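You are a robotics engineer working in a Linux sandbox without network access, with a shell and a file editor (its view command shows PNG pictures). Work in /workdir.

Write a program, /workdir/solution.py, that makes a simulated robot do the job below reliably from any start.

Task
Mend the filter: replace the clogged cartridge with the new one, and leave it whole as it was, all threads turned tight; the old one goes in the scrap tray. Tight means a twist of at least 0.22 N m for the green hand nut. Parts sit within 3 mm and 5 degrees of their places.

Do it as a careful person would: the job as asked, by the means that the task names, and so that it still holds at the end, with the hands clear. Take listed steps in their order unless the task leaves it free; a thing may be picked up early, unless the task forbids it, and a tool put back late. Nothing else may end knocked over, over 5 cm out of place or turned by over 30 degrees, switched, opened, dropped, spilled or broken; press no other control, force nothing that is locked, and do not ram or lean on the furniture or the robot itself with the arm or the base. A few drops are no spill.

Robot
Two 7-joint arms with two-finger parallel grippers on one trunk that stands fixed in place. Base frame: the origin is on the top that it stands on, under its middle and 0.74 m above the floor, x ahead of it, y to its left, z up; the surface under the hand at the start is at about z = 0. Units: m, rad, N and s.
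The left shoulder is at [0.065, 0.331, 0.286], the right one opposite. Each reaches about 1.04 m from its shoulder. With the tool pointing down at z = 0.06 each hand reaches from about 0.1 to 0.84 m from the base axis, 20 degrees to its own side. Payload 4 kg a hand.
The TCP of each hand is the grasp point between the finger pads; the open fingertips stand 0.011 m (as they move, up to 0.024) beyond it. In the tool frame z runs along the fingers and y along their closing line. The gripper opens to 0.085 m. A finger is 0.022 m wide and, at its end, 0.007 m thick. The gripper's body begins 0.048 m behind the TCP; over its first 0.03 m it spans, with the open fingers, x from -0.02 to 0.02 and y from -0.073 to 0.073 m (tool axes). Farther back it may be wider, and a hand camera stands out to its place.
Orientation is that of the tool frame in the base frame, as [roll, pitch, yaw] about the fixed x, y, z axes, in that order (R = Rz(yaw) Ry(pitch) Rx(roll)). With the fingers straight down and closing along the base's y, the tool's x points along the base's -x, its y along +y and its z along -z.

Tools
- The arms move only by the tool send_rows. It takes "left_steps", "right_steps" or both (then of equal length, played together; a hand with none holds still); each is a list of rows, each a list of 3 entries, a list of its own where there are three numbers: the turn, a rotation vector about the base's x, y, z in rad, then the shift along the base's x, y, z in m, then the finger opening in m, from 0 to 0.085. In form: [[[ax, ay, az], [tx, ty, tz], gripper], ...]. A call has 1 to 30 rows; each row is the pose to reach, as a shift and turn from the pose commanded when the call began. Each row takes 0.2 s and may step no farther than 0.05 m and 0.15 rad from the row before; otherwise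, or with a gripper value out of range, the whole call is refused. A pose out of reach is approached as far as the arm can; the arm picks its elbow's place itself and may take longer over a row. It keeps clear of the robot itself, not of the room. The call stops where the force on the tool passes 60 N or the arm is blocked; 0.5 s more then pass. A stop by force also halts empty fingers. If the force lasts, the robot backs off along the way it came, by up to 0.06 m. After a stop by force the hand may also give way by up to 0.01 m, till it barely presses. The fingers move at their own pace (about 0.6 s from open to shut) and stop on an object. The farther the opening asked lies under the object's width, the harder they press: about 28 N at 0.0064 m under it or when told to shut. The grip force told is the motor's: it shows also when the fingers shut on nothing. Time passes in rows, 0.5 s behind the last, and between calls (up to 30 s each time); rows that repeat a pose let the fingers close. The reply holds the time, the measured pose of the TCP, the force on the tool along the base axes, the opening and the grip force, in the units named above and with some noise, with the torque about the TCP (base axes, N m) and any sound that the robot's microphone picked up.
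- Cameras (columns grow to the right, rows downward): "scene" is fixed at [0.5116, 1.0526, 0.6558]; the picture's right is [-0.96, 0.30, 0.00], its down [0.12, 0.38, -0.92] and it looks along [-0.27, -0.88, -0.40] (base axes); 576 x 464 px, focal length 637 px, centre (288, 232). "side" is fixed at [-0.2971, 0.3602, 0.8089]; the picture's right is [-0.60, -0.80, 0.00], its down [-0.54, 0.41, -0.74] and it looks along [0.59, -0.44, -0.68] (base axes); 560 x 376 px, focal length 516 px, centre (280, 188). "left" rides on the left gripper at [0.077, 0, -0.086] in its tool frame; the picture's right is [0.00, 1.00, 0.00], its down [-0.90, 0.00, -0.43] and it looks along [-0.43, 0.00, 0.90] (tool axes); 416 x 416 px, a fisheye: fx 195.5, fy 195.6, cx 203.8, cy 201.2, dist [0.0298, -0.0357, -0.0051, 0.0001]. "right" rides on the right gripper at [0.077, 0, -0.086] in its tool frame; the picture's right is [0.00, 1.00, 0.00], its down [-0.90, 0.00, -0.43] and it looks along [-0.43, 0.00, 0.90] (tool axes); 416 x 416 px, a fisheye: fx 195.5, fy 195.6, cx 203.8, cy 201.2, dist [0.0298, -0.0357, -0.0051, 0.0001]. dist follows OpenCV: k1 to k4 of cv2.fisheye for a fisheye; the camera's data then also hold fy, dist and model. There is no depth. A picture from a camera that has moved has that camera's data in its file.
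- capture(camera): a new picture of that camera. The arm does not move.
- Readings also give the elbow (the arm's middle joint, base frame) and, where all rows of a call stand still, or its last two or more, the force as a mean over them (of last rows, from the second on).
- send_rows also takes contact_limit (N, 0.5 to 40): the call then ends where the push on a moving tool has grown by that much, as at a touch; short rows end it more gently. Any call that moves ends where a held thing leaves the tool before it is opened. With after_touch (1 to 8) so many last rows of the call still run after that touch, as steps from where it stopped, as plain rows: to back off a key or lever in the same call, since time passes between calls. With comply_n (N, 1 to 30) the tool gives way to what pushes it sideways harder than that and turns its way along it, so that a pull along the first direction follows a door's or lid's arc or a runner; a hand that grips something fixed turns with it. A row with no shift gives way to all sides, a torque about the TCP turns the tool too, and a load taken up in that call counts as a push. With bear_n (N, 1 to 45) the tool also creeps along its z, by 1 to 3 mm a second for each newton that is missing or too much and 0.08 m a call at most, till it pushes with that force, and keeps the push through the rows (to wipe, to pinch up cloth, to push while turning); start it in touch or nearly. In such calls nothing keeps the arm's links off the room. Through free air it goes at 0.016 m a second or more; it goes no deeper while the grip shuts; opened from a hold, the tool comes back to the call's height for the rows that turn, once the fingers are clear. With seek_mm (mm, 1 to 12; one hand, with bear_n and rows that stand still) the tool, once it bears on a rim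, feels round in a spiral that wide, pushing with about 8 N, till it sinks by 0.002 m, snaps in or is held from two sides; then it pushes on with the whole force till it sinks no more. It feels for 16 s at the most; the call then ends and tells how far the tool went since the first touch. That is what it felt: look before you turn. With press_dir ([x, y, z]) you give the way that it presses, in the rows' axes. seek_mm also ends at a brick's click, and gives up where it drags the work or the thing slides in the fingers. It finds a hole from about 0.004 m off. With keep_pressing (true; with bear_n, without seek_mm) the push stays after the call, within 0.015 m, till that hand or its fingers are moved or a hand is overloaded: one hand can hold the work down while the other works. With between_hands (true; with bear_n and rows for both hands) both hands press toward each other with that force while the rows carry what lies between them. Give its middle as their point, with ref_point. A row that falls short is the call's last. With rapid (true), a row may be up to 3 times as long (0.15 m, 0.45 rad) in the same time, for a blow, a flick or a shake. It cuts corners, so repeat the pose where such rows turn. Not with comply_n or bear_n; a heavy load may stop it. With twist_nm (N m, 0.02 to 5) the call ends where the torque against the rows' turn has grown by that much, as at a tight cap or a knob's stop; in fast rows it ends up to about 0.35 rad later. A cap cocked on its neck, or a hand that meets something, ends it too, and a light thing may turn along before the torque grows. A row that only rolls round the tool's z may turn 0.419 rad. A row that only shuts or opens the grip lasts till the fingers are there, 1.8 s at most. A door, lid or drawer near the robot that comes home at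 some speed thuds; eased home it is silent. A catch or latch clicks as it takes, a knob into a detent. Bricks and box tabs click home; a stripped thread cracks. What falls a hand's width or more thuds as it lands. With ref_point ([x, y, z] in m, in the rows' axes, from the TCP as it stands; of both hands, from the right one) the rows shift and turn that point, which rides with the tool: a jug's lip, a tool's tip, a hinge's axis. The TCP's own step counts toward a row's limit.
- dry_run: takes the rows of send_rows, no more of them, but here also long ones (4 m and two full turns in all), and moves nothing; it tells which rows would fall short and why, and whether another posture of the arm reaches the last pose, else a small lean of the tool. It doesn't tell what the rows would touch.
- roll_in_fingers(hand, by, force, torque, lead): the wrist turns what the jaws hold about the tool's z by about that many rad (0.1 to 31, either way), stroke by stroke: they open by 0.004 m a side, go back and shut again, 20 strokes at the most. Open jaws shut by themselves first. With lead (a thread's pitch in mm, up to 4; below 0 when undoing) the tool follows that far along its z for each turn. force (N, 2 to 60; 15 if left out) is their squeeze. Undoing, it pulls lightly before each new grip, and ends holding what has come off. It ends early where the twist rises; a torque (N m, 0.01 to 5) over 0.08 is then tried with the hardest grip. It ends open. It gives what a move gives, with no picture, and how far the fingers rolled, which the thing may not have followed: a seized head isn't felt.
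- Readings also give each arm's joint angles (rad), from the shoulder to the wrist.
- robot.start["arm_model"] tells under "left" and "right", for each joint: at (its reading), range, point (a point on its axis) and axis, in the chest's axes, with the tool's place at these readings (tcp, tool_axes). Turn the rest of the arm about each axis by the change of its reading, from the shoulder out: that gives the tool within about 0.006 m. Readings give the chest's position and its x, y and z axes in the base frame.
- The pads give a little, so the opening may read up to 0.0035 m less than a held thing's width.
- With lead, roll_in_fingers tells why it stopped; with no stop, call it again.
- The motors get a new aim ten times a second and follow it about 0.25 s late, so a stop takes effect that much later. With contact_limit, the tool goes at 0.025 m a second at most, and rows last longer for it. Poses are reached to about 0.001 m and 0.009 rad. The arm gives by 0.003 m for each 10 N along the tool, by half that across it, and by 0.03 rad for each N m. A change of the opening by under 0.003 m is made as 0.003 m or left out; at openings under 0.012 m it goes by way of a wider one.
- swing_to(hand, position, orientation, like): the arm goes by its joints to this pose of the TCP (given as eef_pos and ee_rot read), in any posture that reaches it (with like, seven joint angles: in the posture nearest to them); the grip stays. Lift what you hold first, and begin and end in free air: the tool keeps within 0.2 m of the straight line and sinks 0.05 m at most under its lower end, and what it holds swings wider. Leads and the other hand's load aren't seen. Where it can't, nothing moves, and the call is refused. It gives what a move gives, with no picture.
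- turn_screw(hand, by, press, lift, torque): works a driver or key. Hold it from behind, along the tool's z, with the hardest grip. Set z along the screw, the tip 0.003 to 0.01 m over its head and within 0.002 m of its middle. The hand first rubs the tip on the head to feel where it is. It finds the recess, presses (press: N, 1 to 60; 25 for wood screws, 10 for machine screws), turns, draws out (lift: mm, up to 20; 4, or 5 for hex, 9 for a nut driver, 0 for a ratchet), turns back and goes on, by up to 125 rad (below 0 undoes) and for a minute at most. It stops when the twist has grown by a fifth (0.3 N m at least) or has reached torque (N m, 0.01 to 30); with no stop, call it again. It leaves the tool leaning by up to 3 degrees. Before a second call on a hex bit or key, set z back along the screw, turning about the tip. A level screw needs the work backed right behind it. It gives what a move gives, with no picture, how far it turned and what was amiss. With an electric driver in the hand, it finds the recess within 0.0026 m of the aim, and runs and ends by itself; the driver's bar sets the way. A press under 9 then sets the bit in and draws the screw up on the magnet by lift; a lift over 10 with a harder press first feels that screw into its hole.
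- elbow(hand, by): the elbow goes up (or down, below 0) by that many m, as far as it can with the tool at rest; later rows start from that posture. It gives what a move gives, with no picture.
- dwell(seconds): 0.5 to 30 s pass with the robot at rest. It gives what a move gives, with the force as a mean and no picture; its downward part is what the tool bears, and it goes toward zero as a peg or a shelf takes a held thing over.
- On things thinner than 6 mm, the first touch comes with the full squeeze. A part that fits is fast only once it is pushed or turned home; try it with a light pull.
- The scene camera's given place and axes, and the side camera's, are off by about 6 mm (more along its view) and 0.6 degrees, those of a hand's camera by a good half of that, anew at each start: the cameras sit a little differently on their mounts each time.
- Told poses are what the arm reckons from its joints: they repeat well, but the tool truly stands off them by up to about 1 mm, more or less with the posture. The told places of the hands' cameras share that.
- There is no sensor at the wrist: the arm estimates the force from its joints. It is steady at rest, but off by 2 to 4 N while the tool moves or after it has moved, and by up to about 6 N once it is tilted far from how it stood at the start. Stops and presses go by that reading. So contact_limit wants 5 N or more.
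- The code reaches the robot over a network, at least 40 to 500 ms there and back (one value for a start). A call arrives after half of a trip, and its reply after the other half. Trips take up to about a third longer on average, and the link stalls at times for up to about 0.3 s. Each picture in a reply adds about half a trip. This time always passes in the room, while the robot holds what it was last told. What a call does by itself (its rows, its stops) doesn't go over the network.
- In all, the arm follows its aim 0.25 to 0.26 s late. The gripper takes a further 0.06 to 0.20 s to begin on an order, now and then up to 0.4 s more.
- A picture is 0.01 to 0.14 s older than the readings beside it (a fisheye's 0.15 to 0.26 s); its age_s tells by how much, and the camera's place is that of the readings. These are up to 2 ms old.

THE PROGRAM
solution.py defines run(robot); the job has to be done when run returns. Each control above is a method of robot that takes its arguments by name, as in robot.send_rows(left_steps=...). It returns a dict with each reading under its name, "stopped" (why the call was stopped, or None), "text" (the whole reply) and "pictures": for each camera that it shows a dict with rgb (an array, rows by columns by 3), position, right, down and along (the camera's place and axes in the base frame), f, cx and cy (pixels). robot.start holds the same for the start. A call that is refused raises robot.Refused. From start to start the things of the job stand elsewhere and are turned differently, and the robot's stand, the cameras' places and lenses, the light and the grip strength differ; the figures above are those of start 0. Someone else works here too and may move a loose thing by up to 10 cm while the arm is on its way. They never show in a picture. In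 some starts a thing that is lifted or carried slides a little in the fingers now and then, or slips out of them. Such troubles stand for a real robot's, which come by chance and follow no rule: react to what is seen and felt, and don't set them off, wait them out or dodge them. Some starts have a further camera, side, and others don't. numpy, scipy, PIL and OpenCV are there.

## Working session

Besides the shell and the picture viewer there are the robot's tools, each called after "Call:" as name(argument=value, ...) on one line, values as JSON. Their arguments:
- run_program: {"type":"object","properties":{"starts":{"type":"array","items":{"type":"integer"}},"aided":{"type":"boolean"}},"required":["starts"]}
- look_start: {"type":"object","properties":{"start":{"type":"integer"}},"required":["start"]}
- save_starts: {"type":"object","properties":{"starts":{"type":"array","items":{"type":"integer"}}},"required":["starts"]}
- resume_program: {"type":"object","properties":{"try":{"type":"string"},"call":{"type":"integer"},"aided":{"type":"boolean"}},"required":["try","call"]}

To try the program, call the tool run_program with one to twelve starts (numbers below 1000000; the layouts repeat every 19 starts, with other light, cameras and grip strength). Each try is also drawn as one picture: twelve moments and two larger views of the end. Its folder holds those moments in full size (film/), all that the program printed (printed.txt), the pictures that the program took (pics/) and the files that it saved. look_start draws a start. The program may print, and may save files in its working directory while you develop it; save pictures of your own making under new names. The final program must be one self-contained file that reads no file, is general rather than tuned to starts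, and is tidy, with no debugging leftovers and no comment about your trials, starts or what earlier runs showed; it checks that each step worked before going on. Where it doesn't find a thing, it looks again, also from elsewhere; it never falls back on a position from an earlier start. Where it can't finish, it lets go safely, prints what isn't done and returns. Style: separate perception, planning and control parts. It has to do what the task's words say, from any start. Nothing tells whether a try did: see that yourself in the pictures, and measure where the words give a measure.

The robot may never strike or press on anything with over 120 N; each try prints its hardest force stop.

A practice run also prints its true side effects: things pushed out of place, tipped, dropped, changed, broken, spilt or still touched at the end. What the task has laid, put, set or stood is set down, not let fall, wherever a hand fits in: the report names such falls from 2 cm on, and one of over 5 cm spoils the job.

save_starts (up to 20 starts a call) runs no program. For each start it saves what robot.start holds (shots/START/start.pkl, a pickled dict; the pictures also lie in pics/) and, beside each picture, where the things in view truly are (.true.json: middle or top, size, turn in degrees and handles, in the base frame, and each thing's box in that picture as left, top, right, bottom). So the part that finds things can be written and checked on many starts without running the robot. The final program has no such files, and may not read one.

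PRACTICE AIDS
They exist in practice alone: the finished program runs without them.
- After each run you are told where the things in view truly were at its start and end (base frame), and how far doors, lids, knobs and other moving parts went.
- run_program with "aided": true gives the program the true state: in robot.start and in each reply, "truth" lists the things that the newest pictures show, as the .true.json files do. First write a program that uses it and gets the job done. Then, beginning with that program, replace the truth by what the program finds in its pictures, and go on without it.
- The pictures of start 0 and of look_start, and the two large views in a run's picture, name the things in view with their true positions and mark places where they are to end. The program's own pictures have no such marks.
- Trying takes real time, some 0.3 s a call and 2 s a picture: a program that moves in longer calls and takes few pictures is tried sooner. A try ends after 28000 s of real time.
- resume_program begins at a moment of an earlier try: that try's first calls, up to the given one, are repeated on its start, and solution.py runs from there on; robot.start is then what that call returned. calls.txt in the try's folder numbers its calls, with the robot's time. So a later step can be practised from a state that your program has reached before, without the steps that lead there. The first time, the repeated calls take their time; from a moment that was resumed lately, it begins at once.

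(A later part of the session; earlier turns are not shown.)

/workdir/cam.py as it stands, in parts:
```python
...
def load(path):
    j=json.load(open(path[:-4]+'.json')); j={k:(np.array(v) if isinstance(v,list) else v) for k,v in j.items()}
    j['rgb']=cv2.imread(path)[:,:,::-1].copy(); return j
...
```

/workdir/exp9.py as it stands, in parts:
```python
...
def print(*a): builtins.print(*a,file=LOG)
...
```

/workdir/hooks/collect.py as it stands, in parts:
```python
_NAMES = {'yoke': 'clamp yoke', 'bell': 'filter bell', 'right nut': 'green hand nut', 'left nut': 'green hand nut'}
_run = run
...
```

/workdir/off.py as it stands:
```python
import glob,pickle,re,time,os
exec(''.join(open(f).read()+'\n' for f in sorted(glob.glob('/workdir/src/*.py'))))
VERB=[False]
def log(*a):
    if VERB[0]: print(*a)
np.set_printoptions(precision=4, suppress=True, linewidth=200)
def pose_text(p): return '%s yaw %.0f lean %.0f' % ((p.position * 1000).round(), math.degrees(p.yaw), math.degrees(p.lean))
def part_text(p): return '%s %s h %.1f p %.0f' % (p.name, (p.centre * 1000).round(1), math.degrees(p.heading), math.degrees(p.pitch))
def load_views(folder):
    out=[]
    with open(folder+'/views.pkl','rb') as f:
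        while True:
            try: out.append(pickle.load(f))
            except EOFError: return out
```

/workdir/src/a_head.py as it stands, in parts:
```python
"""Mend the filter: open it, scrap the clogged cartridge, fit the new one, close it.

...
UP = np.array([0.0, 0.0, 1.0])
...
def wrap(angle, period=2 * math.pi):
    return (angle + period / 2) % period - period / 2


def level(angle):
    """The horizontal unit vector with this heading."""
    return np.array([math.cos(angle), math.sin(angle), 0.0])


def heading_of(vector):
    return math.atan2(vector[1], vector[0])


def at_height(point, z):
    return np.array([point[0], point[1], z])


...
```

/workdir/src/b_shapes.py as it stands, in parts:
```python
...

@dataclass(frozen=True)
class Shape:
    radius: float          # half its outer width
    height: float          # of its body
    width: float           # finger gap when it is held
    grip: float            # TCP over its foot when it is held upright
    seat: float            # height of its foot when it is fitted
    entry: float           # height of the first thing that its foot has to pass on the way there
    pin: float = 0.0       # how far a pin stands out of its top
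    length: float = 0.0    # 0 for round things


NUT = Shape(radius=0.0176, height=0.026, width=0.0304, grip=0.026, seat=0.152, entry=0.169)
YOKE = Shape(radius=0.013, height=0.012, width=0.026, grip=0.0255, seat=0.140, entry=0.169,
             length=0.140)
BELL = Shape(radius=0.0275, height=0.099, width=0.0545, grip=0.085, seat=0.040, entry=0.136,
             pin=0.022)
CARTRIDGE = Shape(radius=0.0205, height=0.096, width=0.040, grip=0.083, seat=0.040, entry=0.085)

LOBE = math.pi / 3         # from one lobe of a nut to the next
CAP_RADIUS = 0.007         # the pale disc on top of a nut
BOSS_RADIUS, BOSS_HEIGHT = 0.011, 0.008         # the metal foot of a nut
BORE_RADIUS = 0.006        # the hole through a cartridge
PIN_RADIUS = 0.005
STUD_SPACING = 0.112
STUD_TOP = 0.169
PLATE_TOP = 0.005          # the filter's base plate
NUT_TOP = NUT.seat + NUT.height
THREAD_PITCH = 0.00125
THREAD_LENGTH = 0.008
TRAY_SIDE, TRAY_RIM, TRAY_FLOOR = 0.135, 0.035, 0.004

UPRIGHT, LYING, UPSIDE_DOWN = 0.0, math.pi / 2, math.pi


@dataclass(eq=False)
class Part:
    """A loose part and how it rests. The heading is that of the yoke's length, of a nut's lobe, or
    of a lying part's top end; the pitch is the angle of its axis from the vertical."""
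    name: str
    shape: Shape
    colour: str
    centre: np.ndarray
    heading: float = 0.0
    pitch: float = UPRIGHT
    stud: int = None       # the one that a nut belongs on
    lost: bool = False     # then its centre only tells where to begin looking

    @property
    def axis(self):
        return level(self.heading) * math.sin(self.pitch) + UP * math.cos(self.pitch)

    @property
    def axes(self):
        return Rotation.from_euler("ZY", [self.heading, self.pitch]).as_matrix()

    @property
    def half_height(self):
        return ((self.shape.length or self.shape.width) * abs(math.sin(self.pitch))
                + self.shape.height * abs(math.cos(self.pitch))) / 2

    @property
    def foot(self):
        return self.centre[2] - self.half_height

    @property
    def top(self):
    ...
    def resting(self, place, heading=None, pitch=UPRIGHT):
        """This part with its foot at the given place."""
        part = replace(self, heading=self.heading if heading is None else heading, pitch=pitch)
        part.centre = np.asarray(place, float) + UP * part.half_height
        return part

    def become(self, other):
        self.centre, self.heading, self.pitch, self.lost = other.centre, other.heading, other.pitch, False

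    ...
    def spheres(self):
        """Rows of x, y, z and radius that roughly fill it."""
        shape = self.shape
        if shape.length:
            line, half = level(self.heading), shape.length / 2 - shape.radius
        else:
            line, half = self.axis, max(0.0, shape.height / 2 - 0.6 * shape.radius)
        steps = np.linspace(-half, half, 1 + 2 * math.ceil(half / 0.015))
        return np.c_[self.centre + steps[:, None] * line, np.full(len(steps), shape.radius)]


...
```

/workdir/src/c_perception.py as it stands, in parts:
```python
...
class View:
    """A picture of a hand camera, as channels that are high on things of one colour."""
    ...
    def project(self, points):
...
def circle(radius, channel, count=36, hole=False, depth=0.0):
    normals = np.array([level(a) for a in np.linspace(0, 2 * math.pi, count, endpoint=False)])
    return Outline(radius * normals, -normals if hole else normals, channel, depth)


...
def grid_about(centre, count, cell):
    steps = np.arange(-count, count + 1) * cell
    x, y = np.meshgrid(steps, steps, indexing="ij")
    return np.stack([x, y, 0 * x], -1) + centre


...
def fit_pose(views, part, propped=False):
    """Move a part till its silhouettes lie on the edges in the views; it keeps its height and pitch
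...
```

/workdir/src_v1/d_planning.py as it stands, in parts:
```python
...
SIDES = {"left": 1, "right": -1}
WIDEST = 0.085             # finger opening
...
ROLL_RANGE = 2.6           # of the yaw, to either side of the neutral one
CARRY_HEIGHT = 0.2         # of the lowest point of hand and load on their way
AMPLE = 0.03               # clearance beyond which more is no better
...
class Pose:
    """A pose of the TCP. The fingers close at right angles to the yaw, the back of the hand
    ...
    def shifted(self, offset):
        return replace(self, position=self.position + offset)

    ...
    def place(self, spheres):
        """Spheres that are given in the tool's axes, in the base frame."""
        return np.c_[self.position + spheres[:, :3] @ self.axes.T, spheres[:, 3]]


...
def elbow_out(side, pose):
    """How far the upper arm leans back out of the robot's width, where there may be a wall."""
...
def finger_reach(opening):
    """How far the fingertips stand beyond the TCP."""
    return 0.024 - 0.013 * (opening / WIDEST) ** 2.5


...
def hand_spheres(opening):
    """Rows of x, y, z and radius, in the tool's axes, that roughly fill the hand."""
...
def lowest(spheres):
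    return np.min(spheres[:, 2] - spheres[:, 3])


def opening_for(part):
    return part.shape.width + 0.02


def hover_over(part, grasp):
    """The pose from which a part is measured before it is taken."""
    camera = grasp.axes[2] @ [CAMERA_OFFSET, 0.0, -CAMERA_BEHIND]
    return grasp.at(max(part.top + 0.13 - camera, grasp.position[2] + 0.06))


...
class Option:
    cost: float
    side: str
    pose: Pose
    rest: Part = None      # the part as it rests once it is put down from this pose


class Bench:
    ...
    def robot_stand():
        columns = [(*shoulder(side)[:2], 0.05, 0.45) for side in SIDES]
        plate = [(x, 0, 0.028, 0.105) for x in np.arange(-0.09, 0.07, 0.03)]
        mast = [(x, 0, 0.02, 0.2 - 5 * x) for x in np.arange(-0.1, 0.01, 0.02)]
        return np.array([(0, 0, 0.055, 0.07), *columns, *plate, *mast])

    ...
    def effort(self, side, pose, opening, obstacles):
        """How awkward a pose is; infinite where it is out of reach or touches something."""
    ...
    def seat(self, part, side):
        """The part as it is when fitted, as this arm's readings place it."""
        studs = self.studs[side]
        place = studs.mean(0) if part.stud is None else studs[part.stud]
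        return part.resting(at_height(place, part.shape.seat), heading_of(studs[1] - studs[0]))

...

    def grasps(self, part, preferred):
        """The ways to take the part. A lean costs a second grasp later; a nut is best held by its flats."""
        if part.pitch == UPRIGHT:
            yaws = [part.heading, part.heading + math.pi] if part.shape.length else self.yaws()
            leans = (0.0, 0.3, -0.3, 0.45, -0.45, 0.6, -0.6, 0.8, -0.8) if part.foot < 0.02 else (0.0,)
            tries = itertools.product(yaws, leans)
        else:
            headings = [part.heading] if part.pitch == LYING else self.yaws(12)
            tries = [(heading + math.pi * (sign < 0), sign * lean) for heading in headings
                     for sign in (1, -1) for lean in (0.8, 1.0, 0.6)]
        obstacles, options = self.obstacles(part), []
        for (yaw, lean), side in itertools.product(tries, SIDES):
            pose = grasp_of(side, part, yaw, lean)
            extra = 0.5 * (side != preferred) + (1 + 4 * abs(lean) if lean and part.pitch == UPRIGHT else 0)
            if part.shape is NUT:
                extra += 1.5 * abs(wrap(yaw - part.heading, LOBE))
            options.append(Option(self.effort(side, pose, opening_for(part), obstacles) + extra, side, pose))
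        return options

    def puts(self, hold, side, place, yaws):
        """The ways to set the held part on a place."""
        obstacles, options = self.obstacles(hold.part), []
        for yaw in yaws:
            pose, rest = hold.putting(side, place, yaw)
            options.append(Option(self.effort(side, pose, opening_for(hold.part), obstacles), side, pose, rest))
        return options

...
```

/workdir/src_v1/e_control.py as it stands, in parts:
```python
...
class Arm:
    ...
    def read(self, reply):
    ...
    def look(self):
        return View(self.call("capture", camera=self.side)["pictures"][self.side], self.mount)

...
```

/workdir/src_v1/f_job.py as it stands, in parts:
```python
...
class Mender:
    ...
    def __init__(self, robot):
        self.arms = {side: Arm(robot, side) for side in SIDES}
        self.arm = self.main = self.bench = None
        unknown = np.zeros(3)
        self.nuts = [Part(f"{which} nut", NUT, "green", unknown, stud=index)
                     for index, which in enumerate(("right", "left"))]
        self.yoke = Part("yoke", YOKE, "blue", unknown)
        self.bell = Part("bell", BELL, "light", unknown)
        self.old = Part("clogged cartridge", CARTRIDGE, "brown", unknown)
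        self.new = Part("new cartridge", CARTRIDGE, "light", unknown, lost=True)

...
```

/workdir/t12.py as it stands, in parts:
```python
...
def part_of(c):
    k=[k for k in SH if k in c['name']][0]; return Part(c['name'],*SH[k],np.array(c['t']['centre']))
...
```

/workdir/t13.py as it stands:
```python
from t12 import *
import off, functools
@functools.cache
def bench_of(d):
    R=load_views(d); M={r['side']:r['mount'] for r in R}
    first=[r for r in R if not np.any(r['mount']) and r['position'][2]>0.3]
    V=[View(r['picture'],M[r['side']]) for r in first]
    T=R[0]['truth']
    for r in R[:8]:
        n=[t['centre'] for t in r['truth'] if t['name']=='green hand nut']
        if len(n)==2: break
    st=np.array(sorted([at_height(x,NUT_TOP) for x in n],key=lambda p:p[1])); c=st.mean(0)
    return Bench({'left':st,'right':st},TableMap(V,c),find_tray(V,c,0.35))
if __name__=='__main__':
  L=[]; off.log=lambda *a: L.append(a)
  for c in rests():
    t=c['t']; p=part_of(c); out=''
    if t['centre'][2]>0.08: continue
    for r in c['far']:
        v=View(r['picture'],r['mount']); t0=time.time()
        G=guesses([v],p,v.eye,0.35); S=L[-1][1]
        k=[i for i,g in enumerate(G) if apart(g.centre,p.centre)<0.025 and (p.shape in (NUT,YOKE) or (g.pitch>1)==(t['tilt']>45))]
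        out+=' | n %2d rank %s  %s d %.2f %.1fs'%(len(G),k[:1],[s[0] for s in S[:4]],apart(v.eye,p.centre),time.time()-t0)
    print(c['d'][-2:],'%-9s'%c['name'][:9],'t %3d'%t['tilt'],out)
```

```bash
cd /workdir && ls shots | head -30; ls runs/015_start48 runs/015_start48/film runs/015_start48/pics | head -60; python - <<'E'
from off import *
import json
ims=[]
for s in sorted(os.listdir('shots'),key=int):
    st=pickle.load(open('shots/%s/start.pkl'%s,'rb'))
    for cam in ('scene','side'):
        P=st['pictures'].get(cam)
        if not P: continue
        def pr(x):
            d=np.array(x)-P['position']; z=d@P['along']; return np.array([P['cx']+P['f']*(d@P['right'])/z,P['cy']+P['f']*(d@P['down'])/z])
        u,v=pr([0.03,0,0.07]).astype(int); H,W=P['rgb'].shape[:2]
        if not(65<u<W-65 and 65<v<H-65): continue
        im=cv2.resize(P['rgb'][v-65:v+65,u-65:u+65,::-1],None,fx=2.3,fy=2.3,interpolation=cv2.INTER_CUBIC); im=(255*(im/255)**0.6).astype(np.uint8)
        cv2.putText(im,'%s %s %s'%(s,cam,np.round(P['position'],1)),(2,14),0,0.45,(0,255,255),1); ims.append(im)
ims=ims[:16]; print(len(ims))
while len(ims)%4: ims.append(ims[0]*0)
cv2.imwrite('v/a.png',np.vstack([np.hstack(ims[i:i+4]) for i in range(0,len(ims),4)]))
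E
```

```text
0
1
10
11
12
13
14
15
16
17
18
2
3
4
5
6
7
8
9
runs/015_start48:
calls.txt
film
film.png
log.txt
pics
printed.txt
solution.py
views.pkl

runs/015_start48/film:
00_0s.png
01_30s.png
02_71s.png
03_96s.png
04_124s.png
05_156s.png
06_222s.png
07_267s.png
08_334s.png
09_407s.png
10_532s.png
11_585s.png

runs/015_start48/pics:
000_left.json
000_left.png
000_right.json
000_right.png
000_scene.json
000_scene.png
000_side.json
000_side.png
007_right.json
007_right.png
011_right.json
011_right.png
015_right.json
015_right.png
019_right.json
019_right.png
022_right.json
022_right.png
026_right.json
026_right.png
029_right.json
029_right.png
036_left.json
036_left.png
039_left.json
039_left.png
044_left.json
044_left.png
048_left.json
048_left.png
051_left.json
051_left.png
055_left.json
055_left.png
058_left.json
16
```

View /workdir/v/a.png

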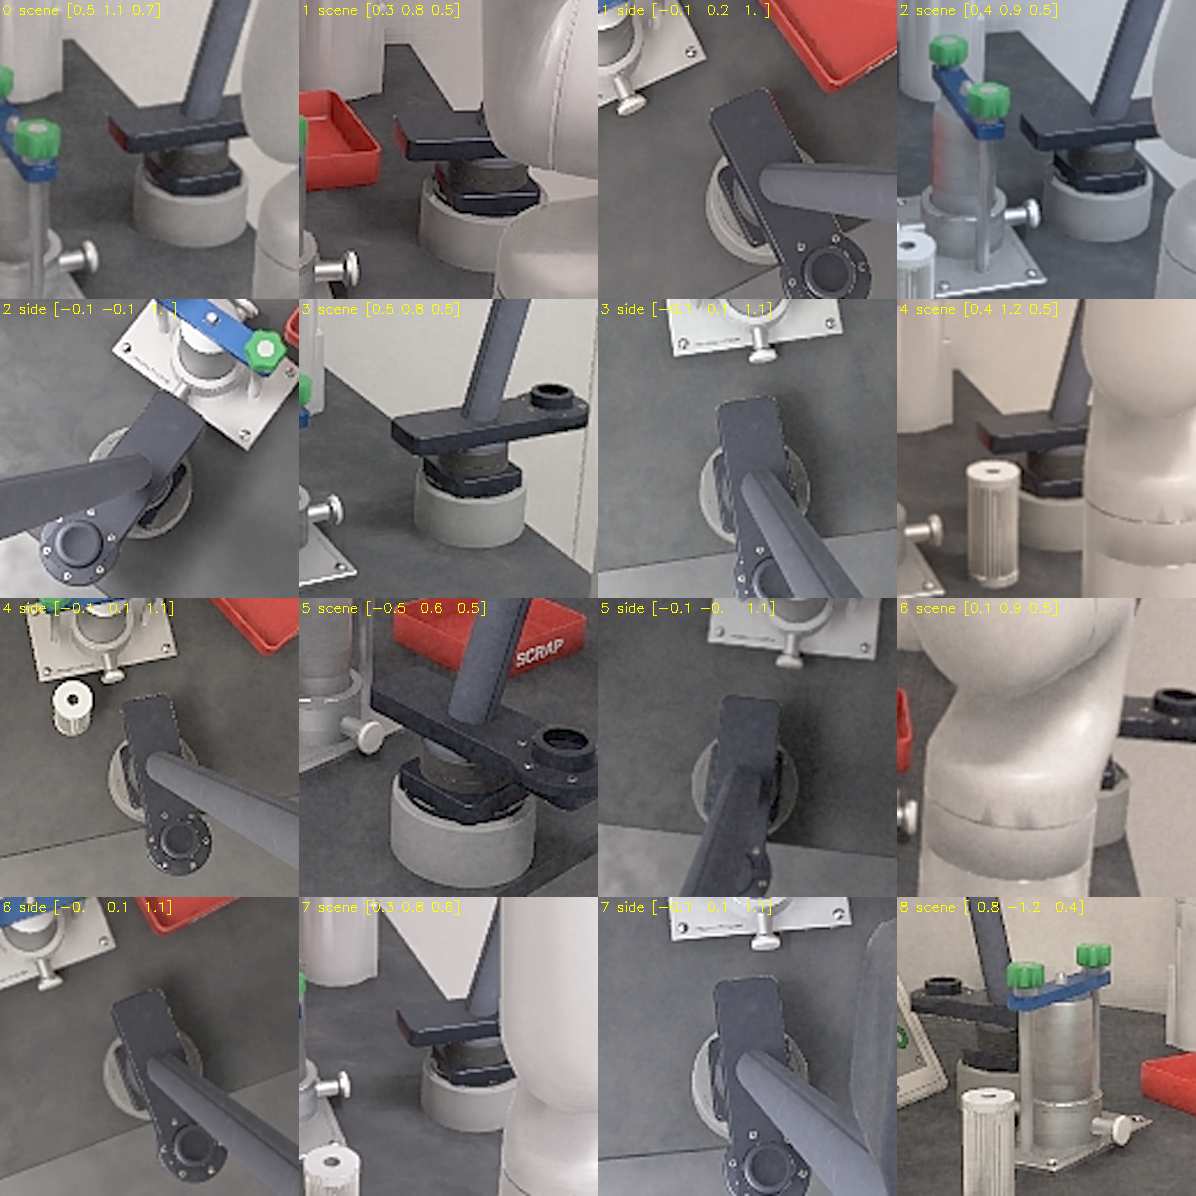

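```bash
cd /workdir && python - <<'E'
from off import *
C=[]
for d in sorted(glob.glob('runs/01[45]*')):
    for r in load_views(d):
        if not np.any(r['mount']): continue
        v=View(r['picture'],r['mount']); p=np.array([0.04,0,0.06]); uv=v.project(p); dd=v.eye-p
        if 50<uv[0]<360 and 40<uv[1]<200 and np.linalg.norm(dd)<0.3: C.append((math.degrees(math.atan2(dd[2],math.hypot(dd[0],dd[1]))),math.degrees(heading_of(dd)),d,r))
C.sort(key=lambda c:c[0]); print(len(C))
sel=C[:40:5]+C[-4:]
ims=[]
for el,az,d,r in sel:
    v=View(r['picture'],r['mount']); p=np.array([0.04,0,0.06]); s=v.eye-p; s/=np.linalg.norm(s); a=np.cross(UP,s); a/=np.linalg.norm(a); b=np.cross(a,s)
    g=grid_about(np.zeros(3),149,0.0006); G=p+g[...,:1]*b+g[...,1:2]*a; u,w=np.moveaxis(v.project(G),-1,0).astype(np.float32)
    im=cv2.remap(r['picture']['rgb'][...,::-1].copy(),u,w,cv2.INTER_CUBIC); im=(255*(im/255)**0.6).astype(np.uint8)
    def dot(P,col):
        for q in P:
            ray=q-v.eye; q2=v.eye+ray*((p-v.eye)@s)/(ray@s)-p; i,j=int(149+q2@b/0.0006),int(149+q2@a/0.0006)
            if 0<=i<299 and 0<=j<299: im[i,j]=col
    for z in (0,0.04): dot(circle(0.048,0,60).points+UP*z,(0,255,255))
    dot(circle(0.04,0,60).points+UP*0.06,(0,255,0))
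    for z in (0.088,0.104): dot([np.array([x,y,z]) for x in np.arange(-0.02,0.08,0.004) for y in (-0.024,0.024)]+[np.array([0.078,y,z]) for y in np.arange(-0.024,0.024,0.004)],(255,0,255))
    cv2.putText(im,'%s el %.0f az %.0f'%(d[-2:],el,az),(2,14),0,0.45,(0,255,255),1); ims.append(im)
cv2.imwrite('v/a.png',np.vstack([np.hstack(ims[i:i+4]) for i in range(0,len(ims),4)]))
E
```

```text
95
```

View /workdir/v/a.png

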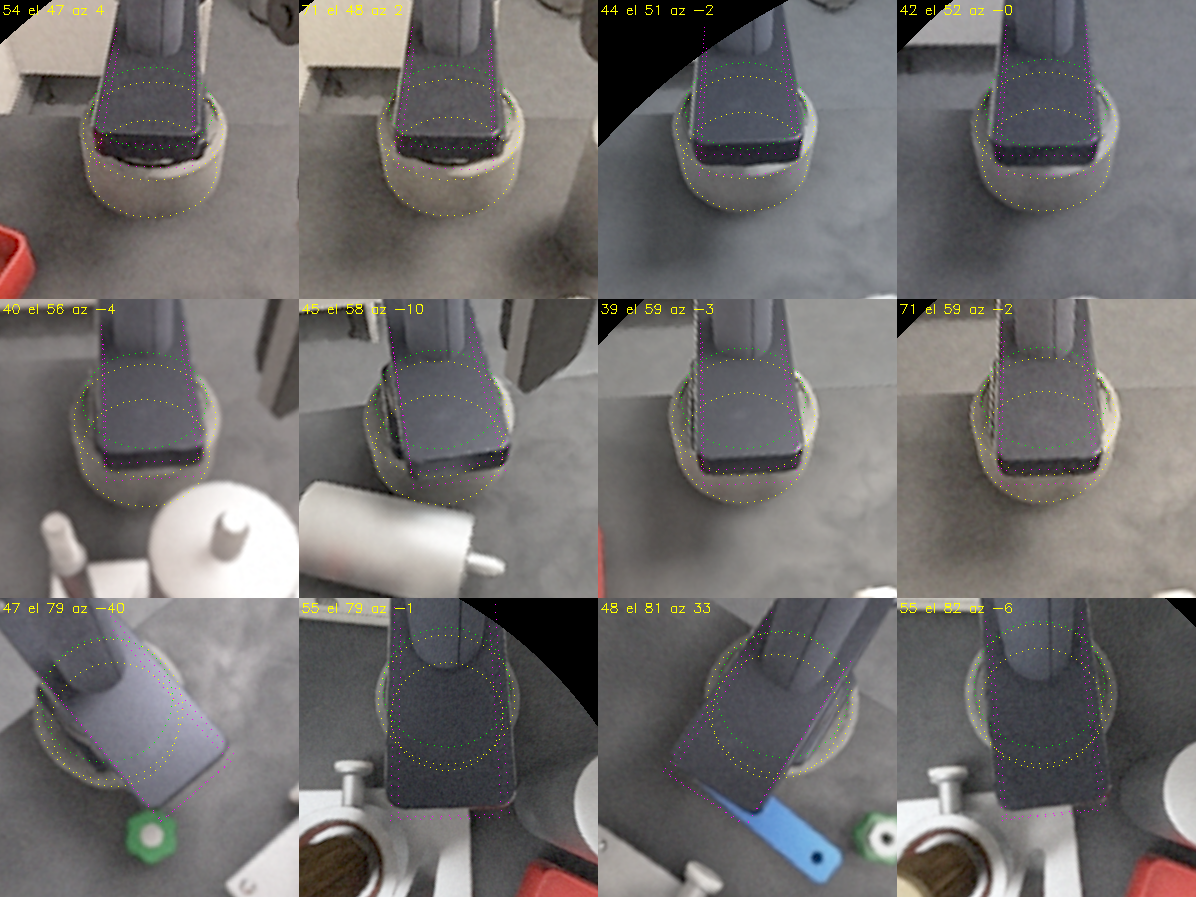

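```bash
cd /workdir && python - <<'E'
p='src/b_shapes.py'; s=open(p).read()
s=s.replace('''    def become(self, other):''','''    def flipped(self):
        """This part with its ends swapped."""
        return replace(self, heading=self.heading + math.pi, pitch=math.pi - self.pitch)

    def become(self, other):''')
s=s.replace('''    @property
    def half_height(self):''','''    @property
    def line(self):
        """The direction in which it is long."""
        return self.axes[:, 0] if self.shape.length else self.axis

    @property
    def looks_round(self):
        return not self.shape.length and self.pitch in (UPRIGHT, UPSIDE_DOWN)

    @property
    def half_height(self):''')
s=s.replace('''        if shape.length:
            line, half = level(self.heading), shape.length / 2 - shape.radius
        else:
            line, half = self.axis, max(0.0, shape.height / 2 - 0.6 * shape.radius)
        steps = np.linspace(-half, half, 1 + 2 * math.ceil(half / 0.015))
        return np.c_[self.centre + steps[:, None] * line, np.full(len(steps), shape.radius)]''','''        half = shape.length / 2 - shape.radius if shape.length else max(0.0, shape.height / 2 - 0.6 * shape.radius)
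        steps = np.linspace(-half, half, 1 + 2 * math.ceil(half / 0.015))
        return np.c_[self.centre + steps[:, None] * self.line, np.full(len(steps), shape.radius)]''')
s=s.replace("PLATE_TOP = 0.005          # the filter's base plate","PLATE_LENGTH, PLATE_WIDTH, PLATE_TOP = 0.15, 0.1, 0.005      # the filter's base plate")
open(p,'w').write(s)

p='src/d_planning.py'; s=open(p).read()
old=s[s.index('@dataclass\nclass Hold:'):s.index('@dataclass\nclass Option:')]
new='''@dataclass
class Hold:
    """How a part sits in the hand, and how it is to be put down: as near to upright as a lean of
    the hand can bring it."""
    part: Part
    offset: np.ndarray     # of its centre, in the tool's axes
    spheres: np.ndarray    # in the tool's axes
    twist: float           # its heading less the hand's yaw
    lean: float            # of the hand when it is put down
    pitch: float           # of the part when it is put down

    @classmethod
    def of(cls, part, grasp):
        spheres = part.spheres()
        spheres[:, :3] = (spheres[:, :3] - grasp.position) @ grasp.axes
        offset = (part.centre - grasp.position) @ grasp.axes
        sense = math.copysign(1, grasp.lean) if part.looks_round else math.cos(part.heading - grasp.yaw)
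        for pitch in (UPRIGHT, LYING) if abs(sense) > 0.95 else ():
            lean = grasp.lean - np.sign(sense) * (part.pitch - pitch)
            hold = cls(part, offset, spheres, math.pi * (sense < 0), lean, pitch)
            put, _ = hold.putting("left", np.zeros(3), 0.0)
            if abs(lean) <= STEEPEST and lowest(put.place(hand_spheres(opening_for(part)))) > 0.001:
                return hold
        return cls(part, offset, spheres, part.heading - grasp.yaw, grasp.lean, part.pitch)

    def putting(self, side, place, yaw):
        """The hand's pose that sets the part's foot on the place, and the part as it then rests."""
        rest = self.part.resting(place, yaw + self.twist, self.pitch)
        position = rest.centre - Pose(place, yaw, self.lean).axes @ self.offset
        return Pose.of(side, position, yaw, self.lean), rest


def grasp_of(side, part, yaw, lean=0.0, along=0.0):
    """The pose in which the fingers close on the part, so far along it from its middle, with their
    tips clear of what it rests on."""
    point = part.centre + along * part.line
    if part.pitch == UPRIGHT:
        point = at_height(point, part.foot + part.shape.grip)
    grasp = Pose.of(side, point, yaw, lean)
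    tips = point[2] - finger_reach(part.shape.width) * math.cos(lean) - 0.011 * abs(math.sin(lean))
    return grasp.shifted(-grasp.axes[:, 2] * max(0.0, part.foot + 0.002 - tips) / math.cos(lean))


def palm_is_clear(part, grasp):
    palm, spheres = grasp.place(hand_spheres(WIDEST)[:6]), part.spheres()
    gaps = np.linalg.norm(palm[:, None, :3] - spheres[:, :3], axis=2) - palm[:, None, 3] - spheres[:, 3]
    return gaps.min() > 0.004


'''
s=s.replace(old,new)
s=s.replace("CARRY_HEIGHT = 0.2 ","STEEPEST = 1.0             # lean of the hand\nCARRY_HEIGHT = 0.2 ")
s=s.replace("""    rest: Part = None      # the part as it rests once it is put down from this pose""","""    rest: Part = None      # the part as it rests while the hand is in this pose""")
s=s.replace('''        plate = [(x, 0, 0.028, 0.105) for x in np.arange(-0.09, 0.07, 0.03)]
        mast = [(x, 0, 0.02, 0.2 - 5 * x) for x in np.arange(-0.1, 0.01, 0.02)]
        return np.array([(0, 0, 0.055, 0.07), *columns, *plate, *mast])''','''        bracket = [(x, y, 0.015, 0.11) for x in np.arange(0.062, -0.11, -0.015) for y in (-0.014, 0.014)]
        mast = [(x, 0, 0.02, 0.2 - 5 * x) for x in np.arange(-0.1, 0.01, 0.02)]
        return np.array([(0, 0, 0.049, 0.06), *columns, *bracket, *mast])''')
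old=s[s.index('    def grasps(self'):s.index('    def puts(self')]
new='''    def grasps(self, part, preferred):
        """The ways to take the part. Those after which it has to be taken again cost more."""
        shape = part.shape
        yaws = [part.heading + half + skew for half in (0, math.pi) for skew in (0, 0.25, -0.25)]
        if part.looks_round or shape is NUT:
            yaws = part.heading + np.linspace(0, 2 * math.pi, 24, endpoint=False)
        leans = (0.0, 0.3, -0.3, 0.45, -0.45, 0.6, -0.6, 0.8, -0.8, STEEPEST)
        alongs = (0.004,) if shape is NUT else (0.0,) if part.looks_round else (0.0, 0.025, -0.025)
        rests = [part, part.flipped()] if shape is CARTRIDGE and not part.looks_round else [part]
        obstacles, options = self.obstacles(part), []
        for rest, yaw, lean, along, side in itertools.product(rests, yaws, leans, alongs, SIDES):
            pose = grasp_of(side, rest, yaw, lean, along)
            cost = self.effort(side, pose, opening_for(part), obstacles) + 0.5 * (side != preferred)
            if cost == math.inf or not palm_is_clear(rest, pose):
                continue
            if part.pitch == UPRIGHT:
                cost += (1 + 4 * abs(lean) if lean else 0) + 3 * bool(along and shape.length)
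            else:
                cost += 2 * Hold.of(rest, pose).pitch + 0.3 * abs(abs(lean) - 0.8)
            if not part.looks_round or shape is NUT:
                cost += 1.5 * abs(wrap(yaw - part.heading, LOBE if part.looks_round else math.pi))
            options.append(Option(cost, side, pose, replace(rest)))
        return options

'''
s=s.replace(old,new); open(p,'w').write(s)
E
cat > t14.py <<'E'
from t13 import *
def truth_part(c):
    t=c['t']; p=part_of(c); tilt=t['tilt']
    if p.shape is YOKE: p.heading=math.radians(t['yaw']); p.pitch=UPRIGHT
    else:
        p.pitch=min((UPRIGHT,LYING,UPSIDE_DOWN),key=lambda q:abs(q-math.radians(tilt))); p.heading=math.radians(t['yaw']+90)
    return p
if __name__=='__main__':
  import sys
  P={}; out=[]
  for c in rests():
    t=c['t']; p=truth_part(c); b=bench_of(c['d'])
    if c['d'] not in P:
        new=[x for r in load_views(c['d'])[:14] for x in r['truth'] if x['name']=='new cartridge'][0]
        P[c['d']]={'new cartridge':Part('new',CARTRIDGE,'light',np.array(new['centre']))}
        for nm,sh,st in (('left nut',NUT,1),('yoke',YOKE,None),('bell',BELL,None),('clogged cartridge',CARTRIDGE,None)): P[c['d']][nm]=b.seat(Part(nm,sh,'x',np.zeros(3),stud=st),'left')
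    if p.pitch==LYING:
        V=[View(r['picture'],r['mount']) for r in c['far'][1:]+c['close'][:1]]
        if p.shape is not CARTRIDGE:
            F=[fit_pose(V,replace(p,heading=p.heading+k,centre=p.centre-0.011*level(p.heading+k)*(p.shape is BELL))) for k in (0,math.pi)]; q=max(F,key=lambda f:f[0])[1]; p.heading=q.heading
    if p.shape is BELL: p.centre=p.centre-0.011*p.axis
    P[c['d']][c['name']]=p; b.parts=list(P[c['d']].values()); out.append((c['d'],c['name'],p,list(b.parts),b))
    t0=time.time(); O=sorted([o for o in b.grasps(p,'left') if o.cost<math.inf],key=lambda o:o.cost)
    O=[o for o in O if elbow_out(o.side,hover_over(p,o.pose))<0.04]
    print(c['d'][-2:],'%-9s'%c['name'][:9],'t %3d'%t['tilt'],(p.centre*1000).round(),'n',len(O),O and '%.2f %s %s -> pitch %.0f'%(O[0].cost,O[0].side,pose_text(O[0].pose),math.degrees(Hold.of(O[0].rest,O[0].pose).pitch)),'%.1fs'%(time.time()-t0))
E
python t14.py
```

```text
40 right nut t   0 [ 255. -120.   17.] n 113 0.93 left [ 255. -120.   30.] yaw 85 lean 0 -> pitch 0 0.5s
40 left nut  t  90 [267.  66.  15.] n 139 4.05 left [259.  65.  27.] yaw 191 lean 17 -> pitch 90 0.7s
40 yoke      t   2 [208. -13.  42.] n 55 1.41 left [208. -13.  62.] yaw 104 lean 0 -> pitch 0 0.4s
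40 bell      t  90 [544.  29.  28.] n 0 [] 0.3s
40 clogged c t   0 [139.  20.  88.] n 71 0.37 left [139.  20. 123.] yaw 65 lean 0 -> pitch 0 0.5s
40 new cartr t  90 [283.  73.  20.] n 62 1.64 left [293.  46.  26.] yaw 122 lean -34 -> pitch 0 0.8s
41 right nut t   0 [ 189. -134.   13.] n 21 3.36 left [ 189. -134.   27.] yaw 108 lean -17 -> pitch 0 0.3s
41 left nut  t  90 [ 248. -334.   15.] n 147 0.56 right [ 252. -348.   26.] yaw 107 lean -46 -> pitch 0 0.3s
41 yoke      t 180 [96. 89.  6.] n 63 1.08 left [96. 89. 26.] yaw 241 lean 0 -> pitch 0 0.3s
41 bell      t   0 [189. -30.  90.] n 89 0.90 left [189. -30. 126.] yaw 129 lean 0 -> pitch 0 0.5s
43 right nut t   0 [ 316. -100.   13.] n 265 0.00 left [ 316. -100.   26.] yaw 124 lean 0 -> pitch 0 0.8s
43 left nut  t   0 [275. -17.  13.] n 36 1.09 left [275. -17.  26.] yaw 225 lean 0 -> pitch 0 0.6s
43 yoke      t   0 [ 373. -119.    6.] n 215 0.68 left [ 373. -119.   26.] yaw 98 lean 0 -> pitch 0 0.7s
43 bell      t  77 [ 74. -84.  40.] n 49 3.59 left [  87. -106.   40.] yaw 121 lean -17 -> pitch 90 0.4s
43 clogged c t  90 [ 68. 114.  20.] n 52 1.83 right [65. 93. 26.] yaw 245 lean -34 -> pitch 0 0.4s
43 new cartr t   0 [191. 226.  48.] n 174 0.51 right [191. 226.  83.] yaw 251 lean 0 -> pitch 0 0.7s
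44 right nut t  90 [294.  38.  15.] n 147 0.32 left [299.  27.  27.] yaw 112 lean -34 -> pitch 0 0.7s
44 left nut  t  90 [362.  91.  15.] n 65 1.07 left [353.  79.  26.] yaw 234 lean 46 -> pitch 0 0.6s
44 yoke      t 180 [ 361. -119.    6.] n 224 0.00 left [ 361. -119.   26.] yaw 121 lean 0 -> pitch 0 0.6s
44 bell      t  90 [347. 278.  28.] n 95 3.36 left [347. 278.  28.] yaw 217 lean 17 -> pitch 90 0.5s
44 clogged c t   0 [188.  70.  88.] n 81 0.36 left [188.  70. 123.] yaw 119 lean 0 -> pitch 0 0.4s
44 new cartr t   0 [327. 153.  48.] n 230 0.04 left [327. 153.  83.] yaw 101 lean 0 -> pitch 0 0.6s
45 right nut t  90 [311.  36.  15.] n 31 5.73 left [310.  39.  27.] yaw 181 lean 17 -> pitch 90 0.6s
45 left nut  t 180 [316. 287.  13.] n 121 3.57 left [310. 303.  26.] yaw 110 lean 46 -> pitch 90 0.5s
45 yoke      t   0 [ 374. -182.    6.] n 175 0.02 left [ 374. -182.   26.] yaw 147 lean 0 -> pitch 0 0.7s
45 bell      t  90 [ 80. -45.  28.] n 2 4.58 left [ 70. -68.  28.] yaw 81 lean -26 -> pitch 90 0.2s
45 clogged c t   0 [189. -31.  88.] n 73 0.31 left [189. -31. 123.] yaw 117 lean 0 -> pitch 0 0.5s
45 new cartr t  90 [277. 162.  20.] n 180 0.65 right [297. 156.  26.] yaw 342 lean -34 -> pitch 0 0.9s
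47 right nut t   0 [173. -47.  13.] n 85 1.14 left [173. -47.  26.] yaw 24 lean 0 -> pitch 0 0.5s
47 left nut  t   0 [ 82. -32.  13.] n 27 4.06 left [ 83. -32.  27.] yaw -42 lean 26 -> pitch 0 0.5s
47 yoke      t   0 [ 166. -143.    6.] n 147 0.05 left [ 166. -143.   26.] yaw 121 lean 0 -> pitch 0 0.4s
47 bell      t  90 [288. 469.  28.] n 91 1.12 left [286. 494.  28.] yaw 95 lean -34 -> pitch 0 0.4s
47 clogged c t   0 [189.  70.  88.] n 83 0.36 left [189.  70. 123.] yaw 120 lean 0 -> pitch 0 0.5s
47 new cartr t  90 [136. 250.  20.] n 124 0.55 left [140. 248.  26.] yaw 153 lean -34 -> pitch 0 0.5s
48 right nut t   0 [ 152. -146.   13.] n 177 0.05 left [ 152. -146.   26.] yaw 116 lean 0 -> pitch 0 0.5s
48 left nut  t 180 [ 44. 104.  13.] n 105 3.90 left [ 64. 115.  24.] yaw 28 lean 57 -> pitch 90 0.5s
48 yoke      t   0 [67. 23.  6.] n 5 7.45 right [70. 49. 28.] yaw 264 lean -26 -> pitch 0 0.1s
48 bell      t  90 [216. 181.  28.] n 141 0.63 left [193. 172.  28.] yaw 199 lean 46 -> pitch 0 0.6s
48 clogged c t  90 [297.  53.  20.] n 184 1.31 left [307.  25.  26.] yaw 109 lean -34 -> pitch 0 0.9s
48 new cartr t   0 [213. 287.  48.] n 164 0.50 right [213. 287.  83.] yaw 251 lean 0 -> pitch 0 0.4s
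50 right nut t  90 [255. 110.  15.] n 120 4.53 left [248. 107.  27.] yaw 202 lean 17 -> pitch 90 0.7s
50 left nut  t  90 [ 422. -334.   15.] n 139 3.18 left [ 415. -332.   26.] yaw 162 lean 46 -> pitch 90 0.5s
50 yoke      t   0 [ 283. -161.    6.] n 224 0.01 left [ 283. -161.   26.] yaw 98 lean 0 -> pitch 0 0.5s
50 bell      t  90 [427. -86.  28.] n 166 3.23 left [452. -91.  28.] yaw 168 lean 34 -> pitch 90 0.6s
50 clogged c t  90 [ 256. -352.   20.] n 252 0.01 left [ 263. -370.   25.] yaw 112 lean 46 -> pitch 0 0.7s
50 new cartr t  90 [176. 204.  20.] n 102 0.58 left [187. 232.  23.] yaw 81 lean 57 -> pitch 0 0.5s
53 right nut t   0 [ 162. -178.   13.] n 161 0.33 left [ 162. -178.   26.] yaw 164 lean 0 -> pitch 0 0.5s
53 left nut  t 164 [125.  10.  17.] n 0 [] 0.4s
53 yoke      t  59 [ 119. -159.   14.] n 113 0.74 left [ 119. -159.   34.] yaw 6 lean 0 -> pitch 0 0.5s
53 bell      t   0 [189. -30.  90.] n 92 0.90 left [189. -30. 126.] yaw 131 lean 0 -> pitch 0 0.6s
55 right nut t   0 [243. -80.  13.] n 268 0.13 left [243. -80.  26.] yaw 177 lean 0 -> pitch 0 0.5s
55 left nut  t  90 [ 97. 231.  15.] n 114 1.03 left [ 92. 220.  27.] yaw 67 lean -34 -> pitch 0 0.4s
55 yoke      t 180 [270. -34.   6.] n 111 0.55 left [270. -34.  26.] yaw 96 lean 0 -> pitch 0 0.3s
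55 bell      t   0 [76. 80. 50.] n 100 0.27 left [76. 80. 86.] yaw 240 lean 0 -> pitch 0 0.6s
55 clogged c t 111 [ 175. -126.   36.] n 114 1.14 left [ 179. -122.   41.] yaw 48 lean 46 -> pitch 0 0.6s
55 new cartr t  90 [  68. -213.   20.] n 102 1.33 left [  72. -211.   26.] yaw 26 lean 34 -> pitch 0 0.7s
```

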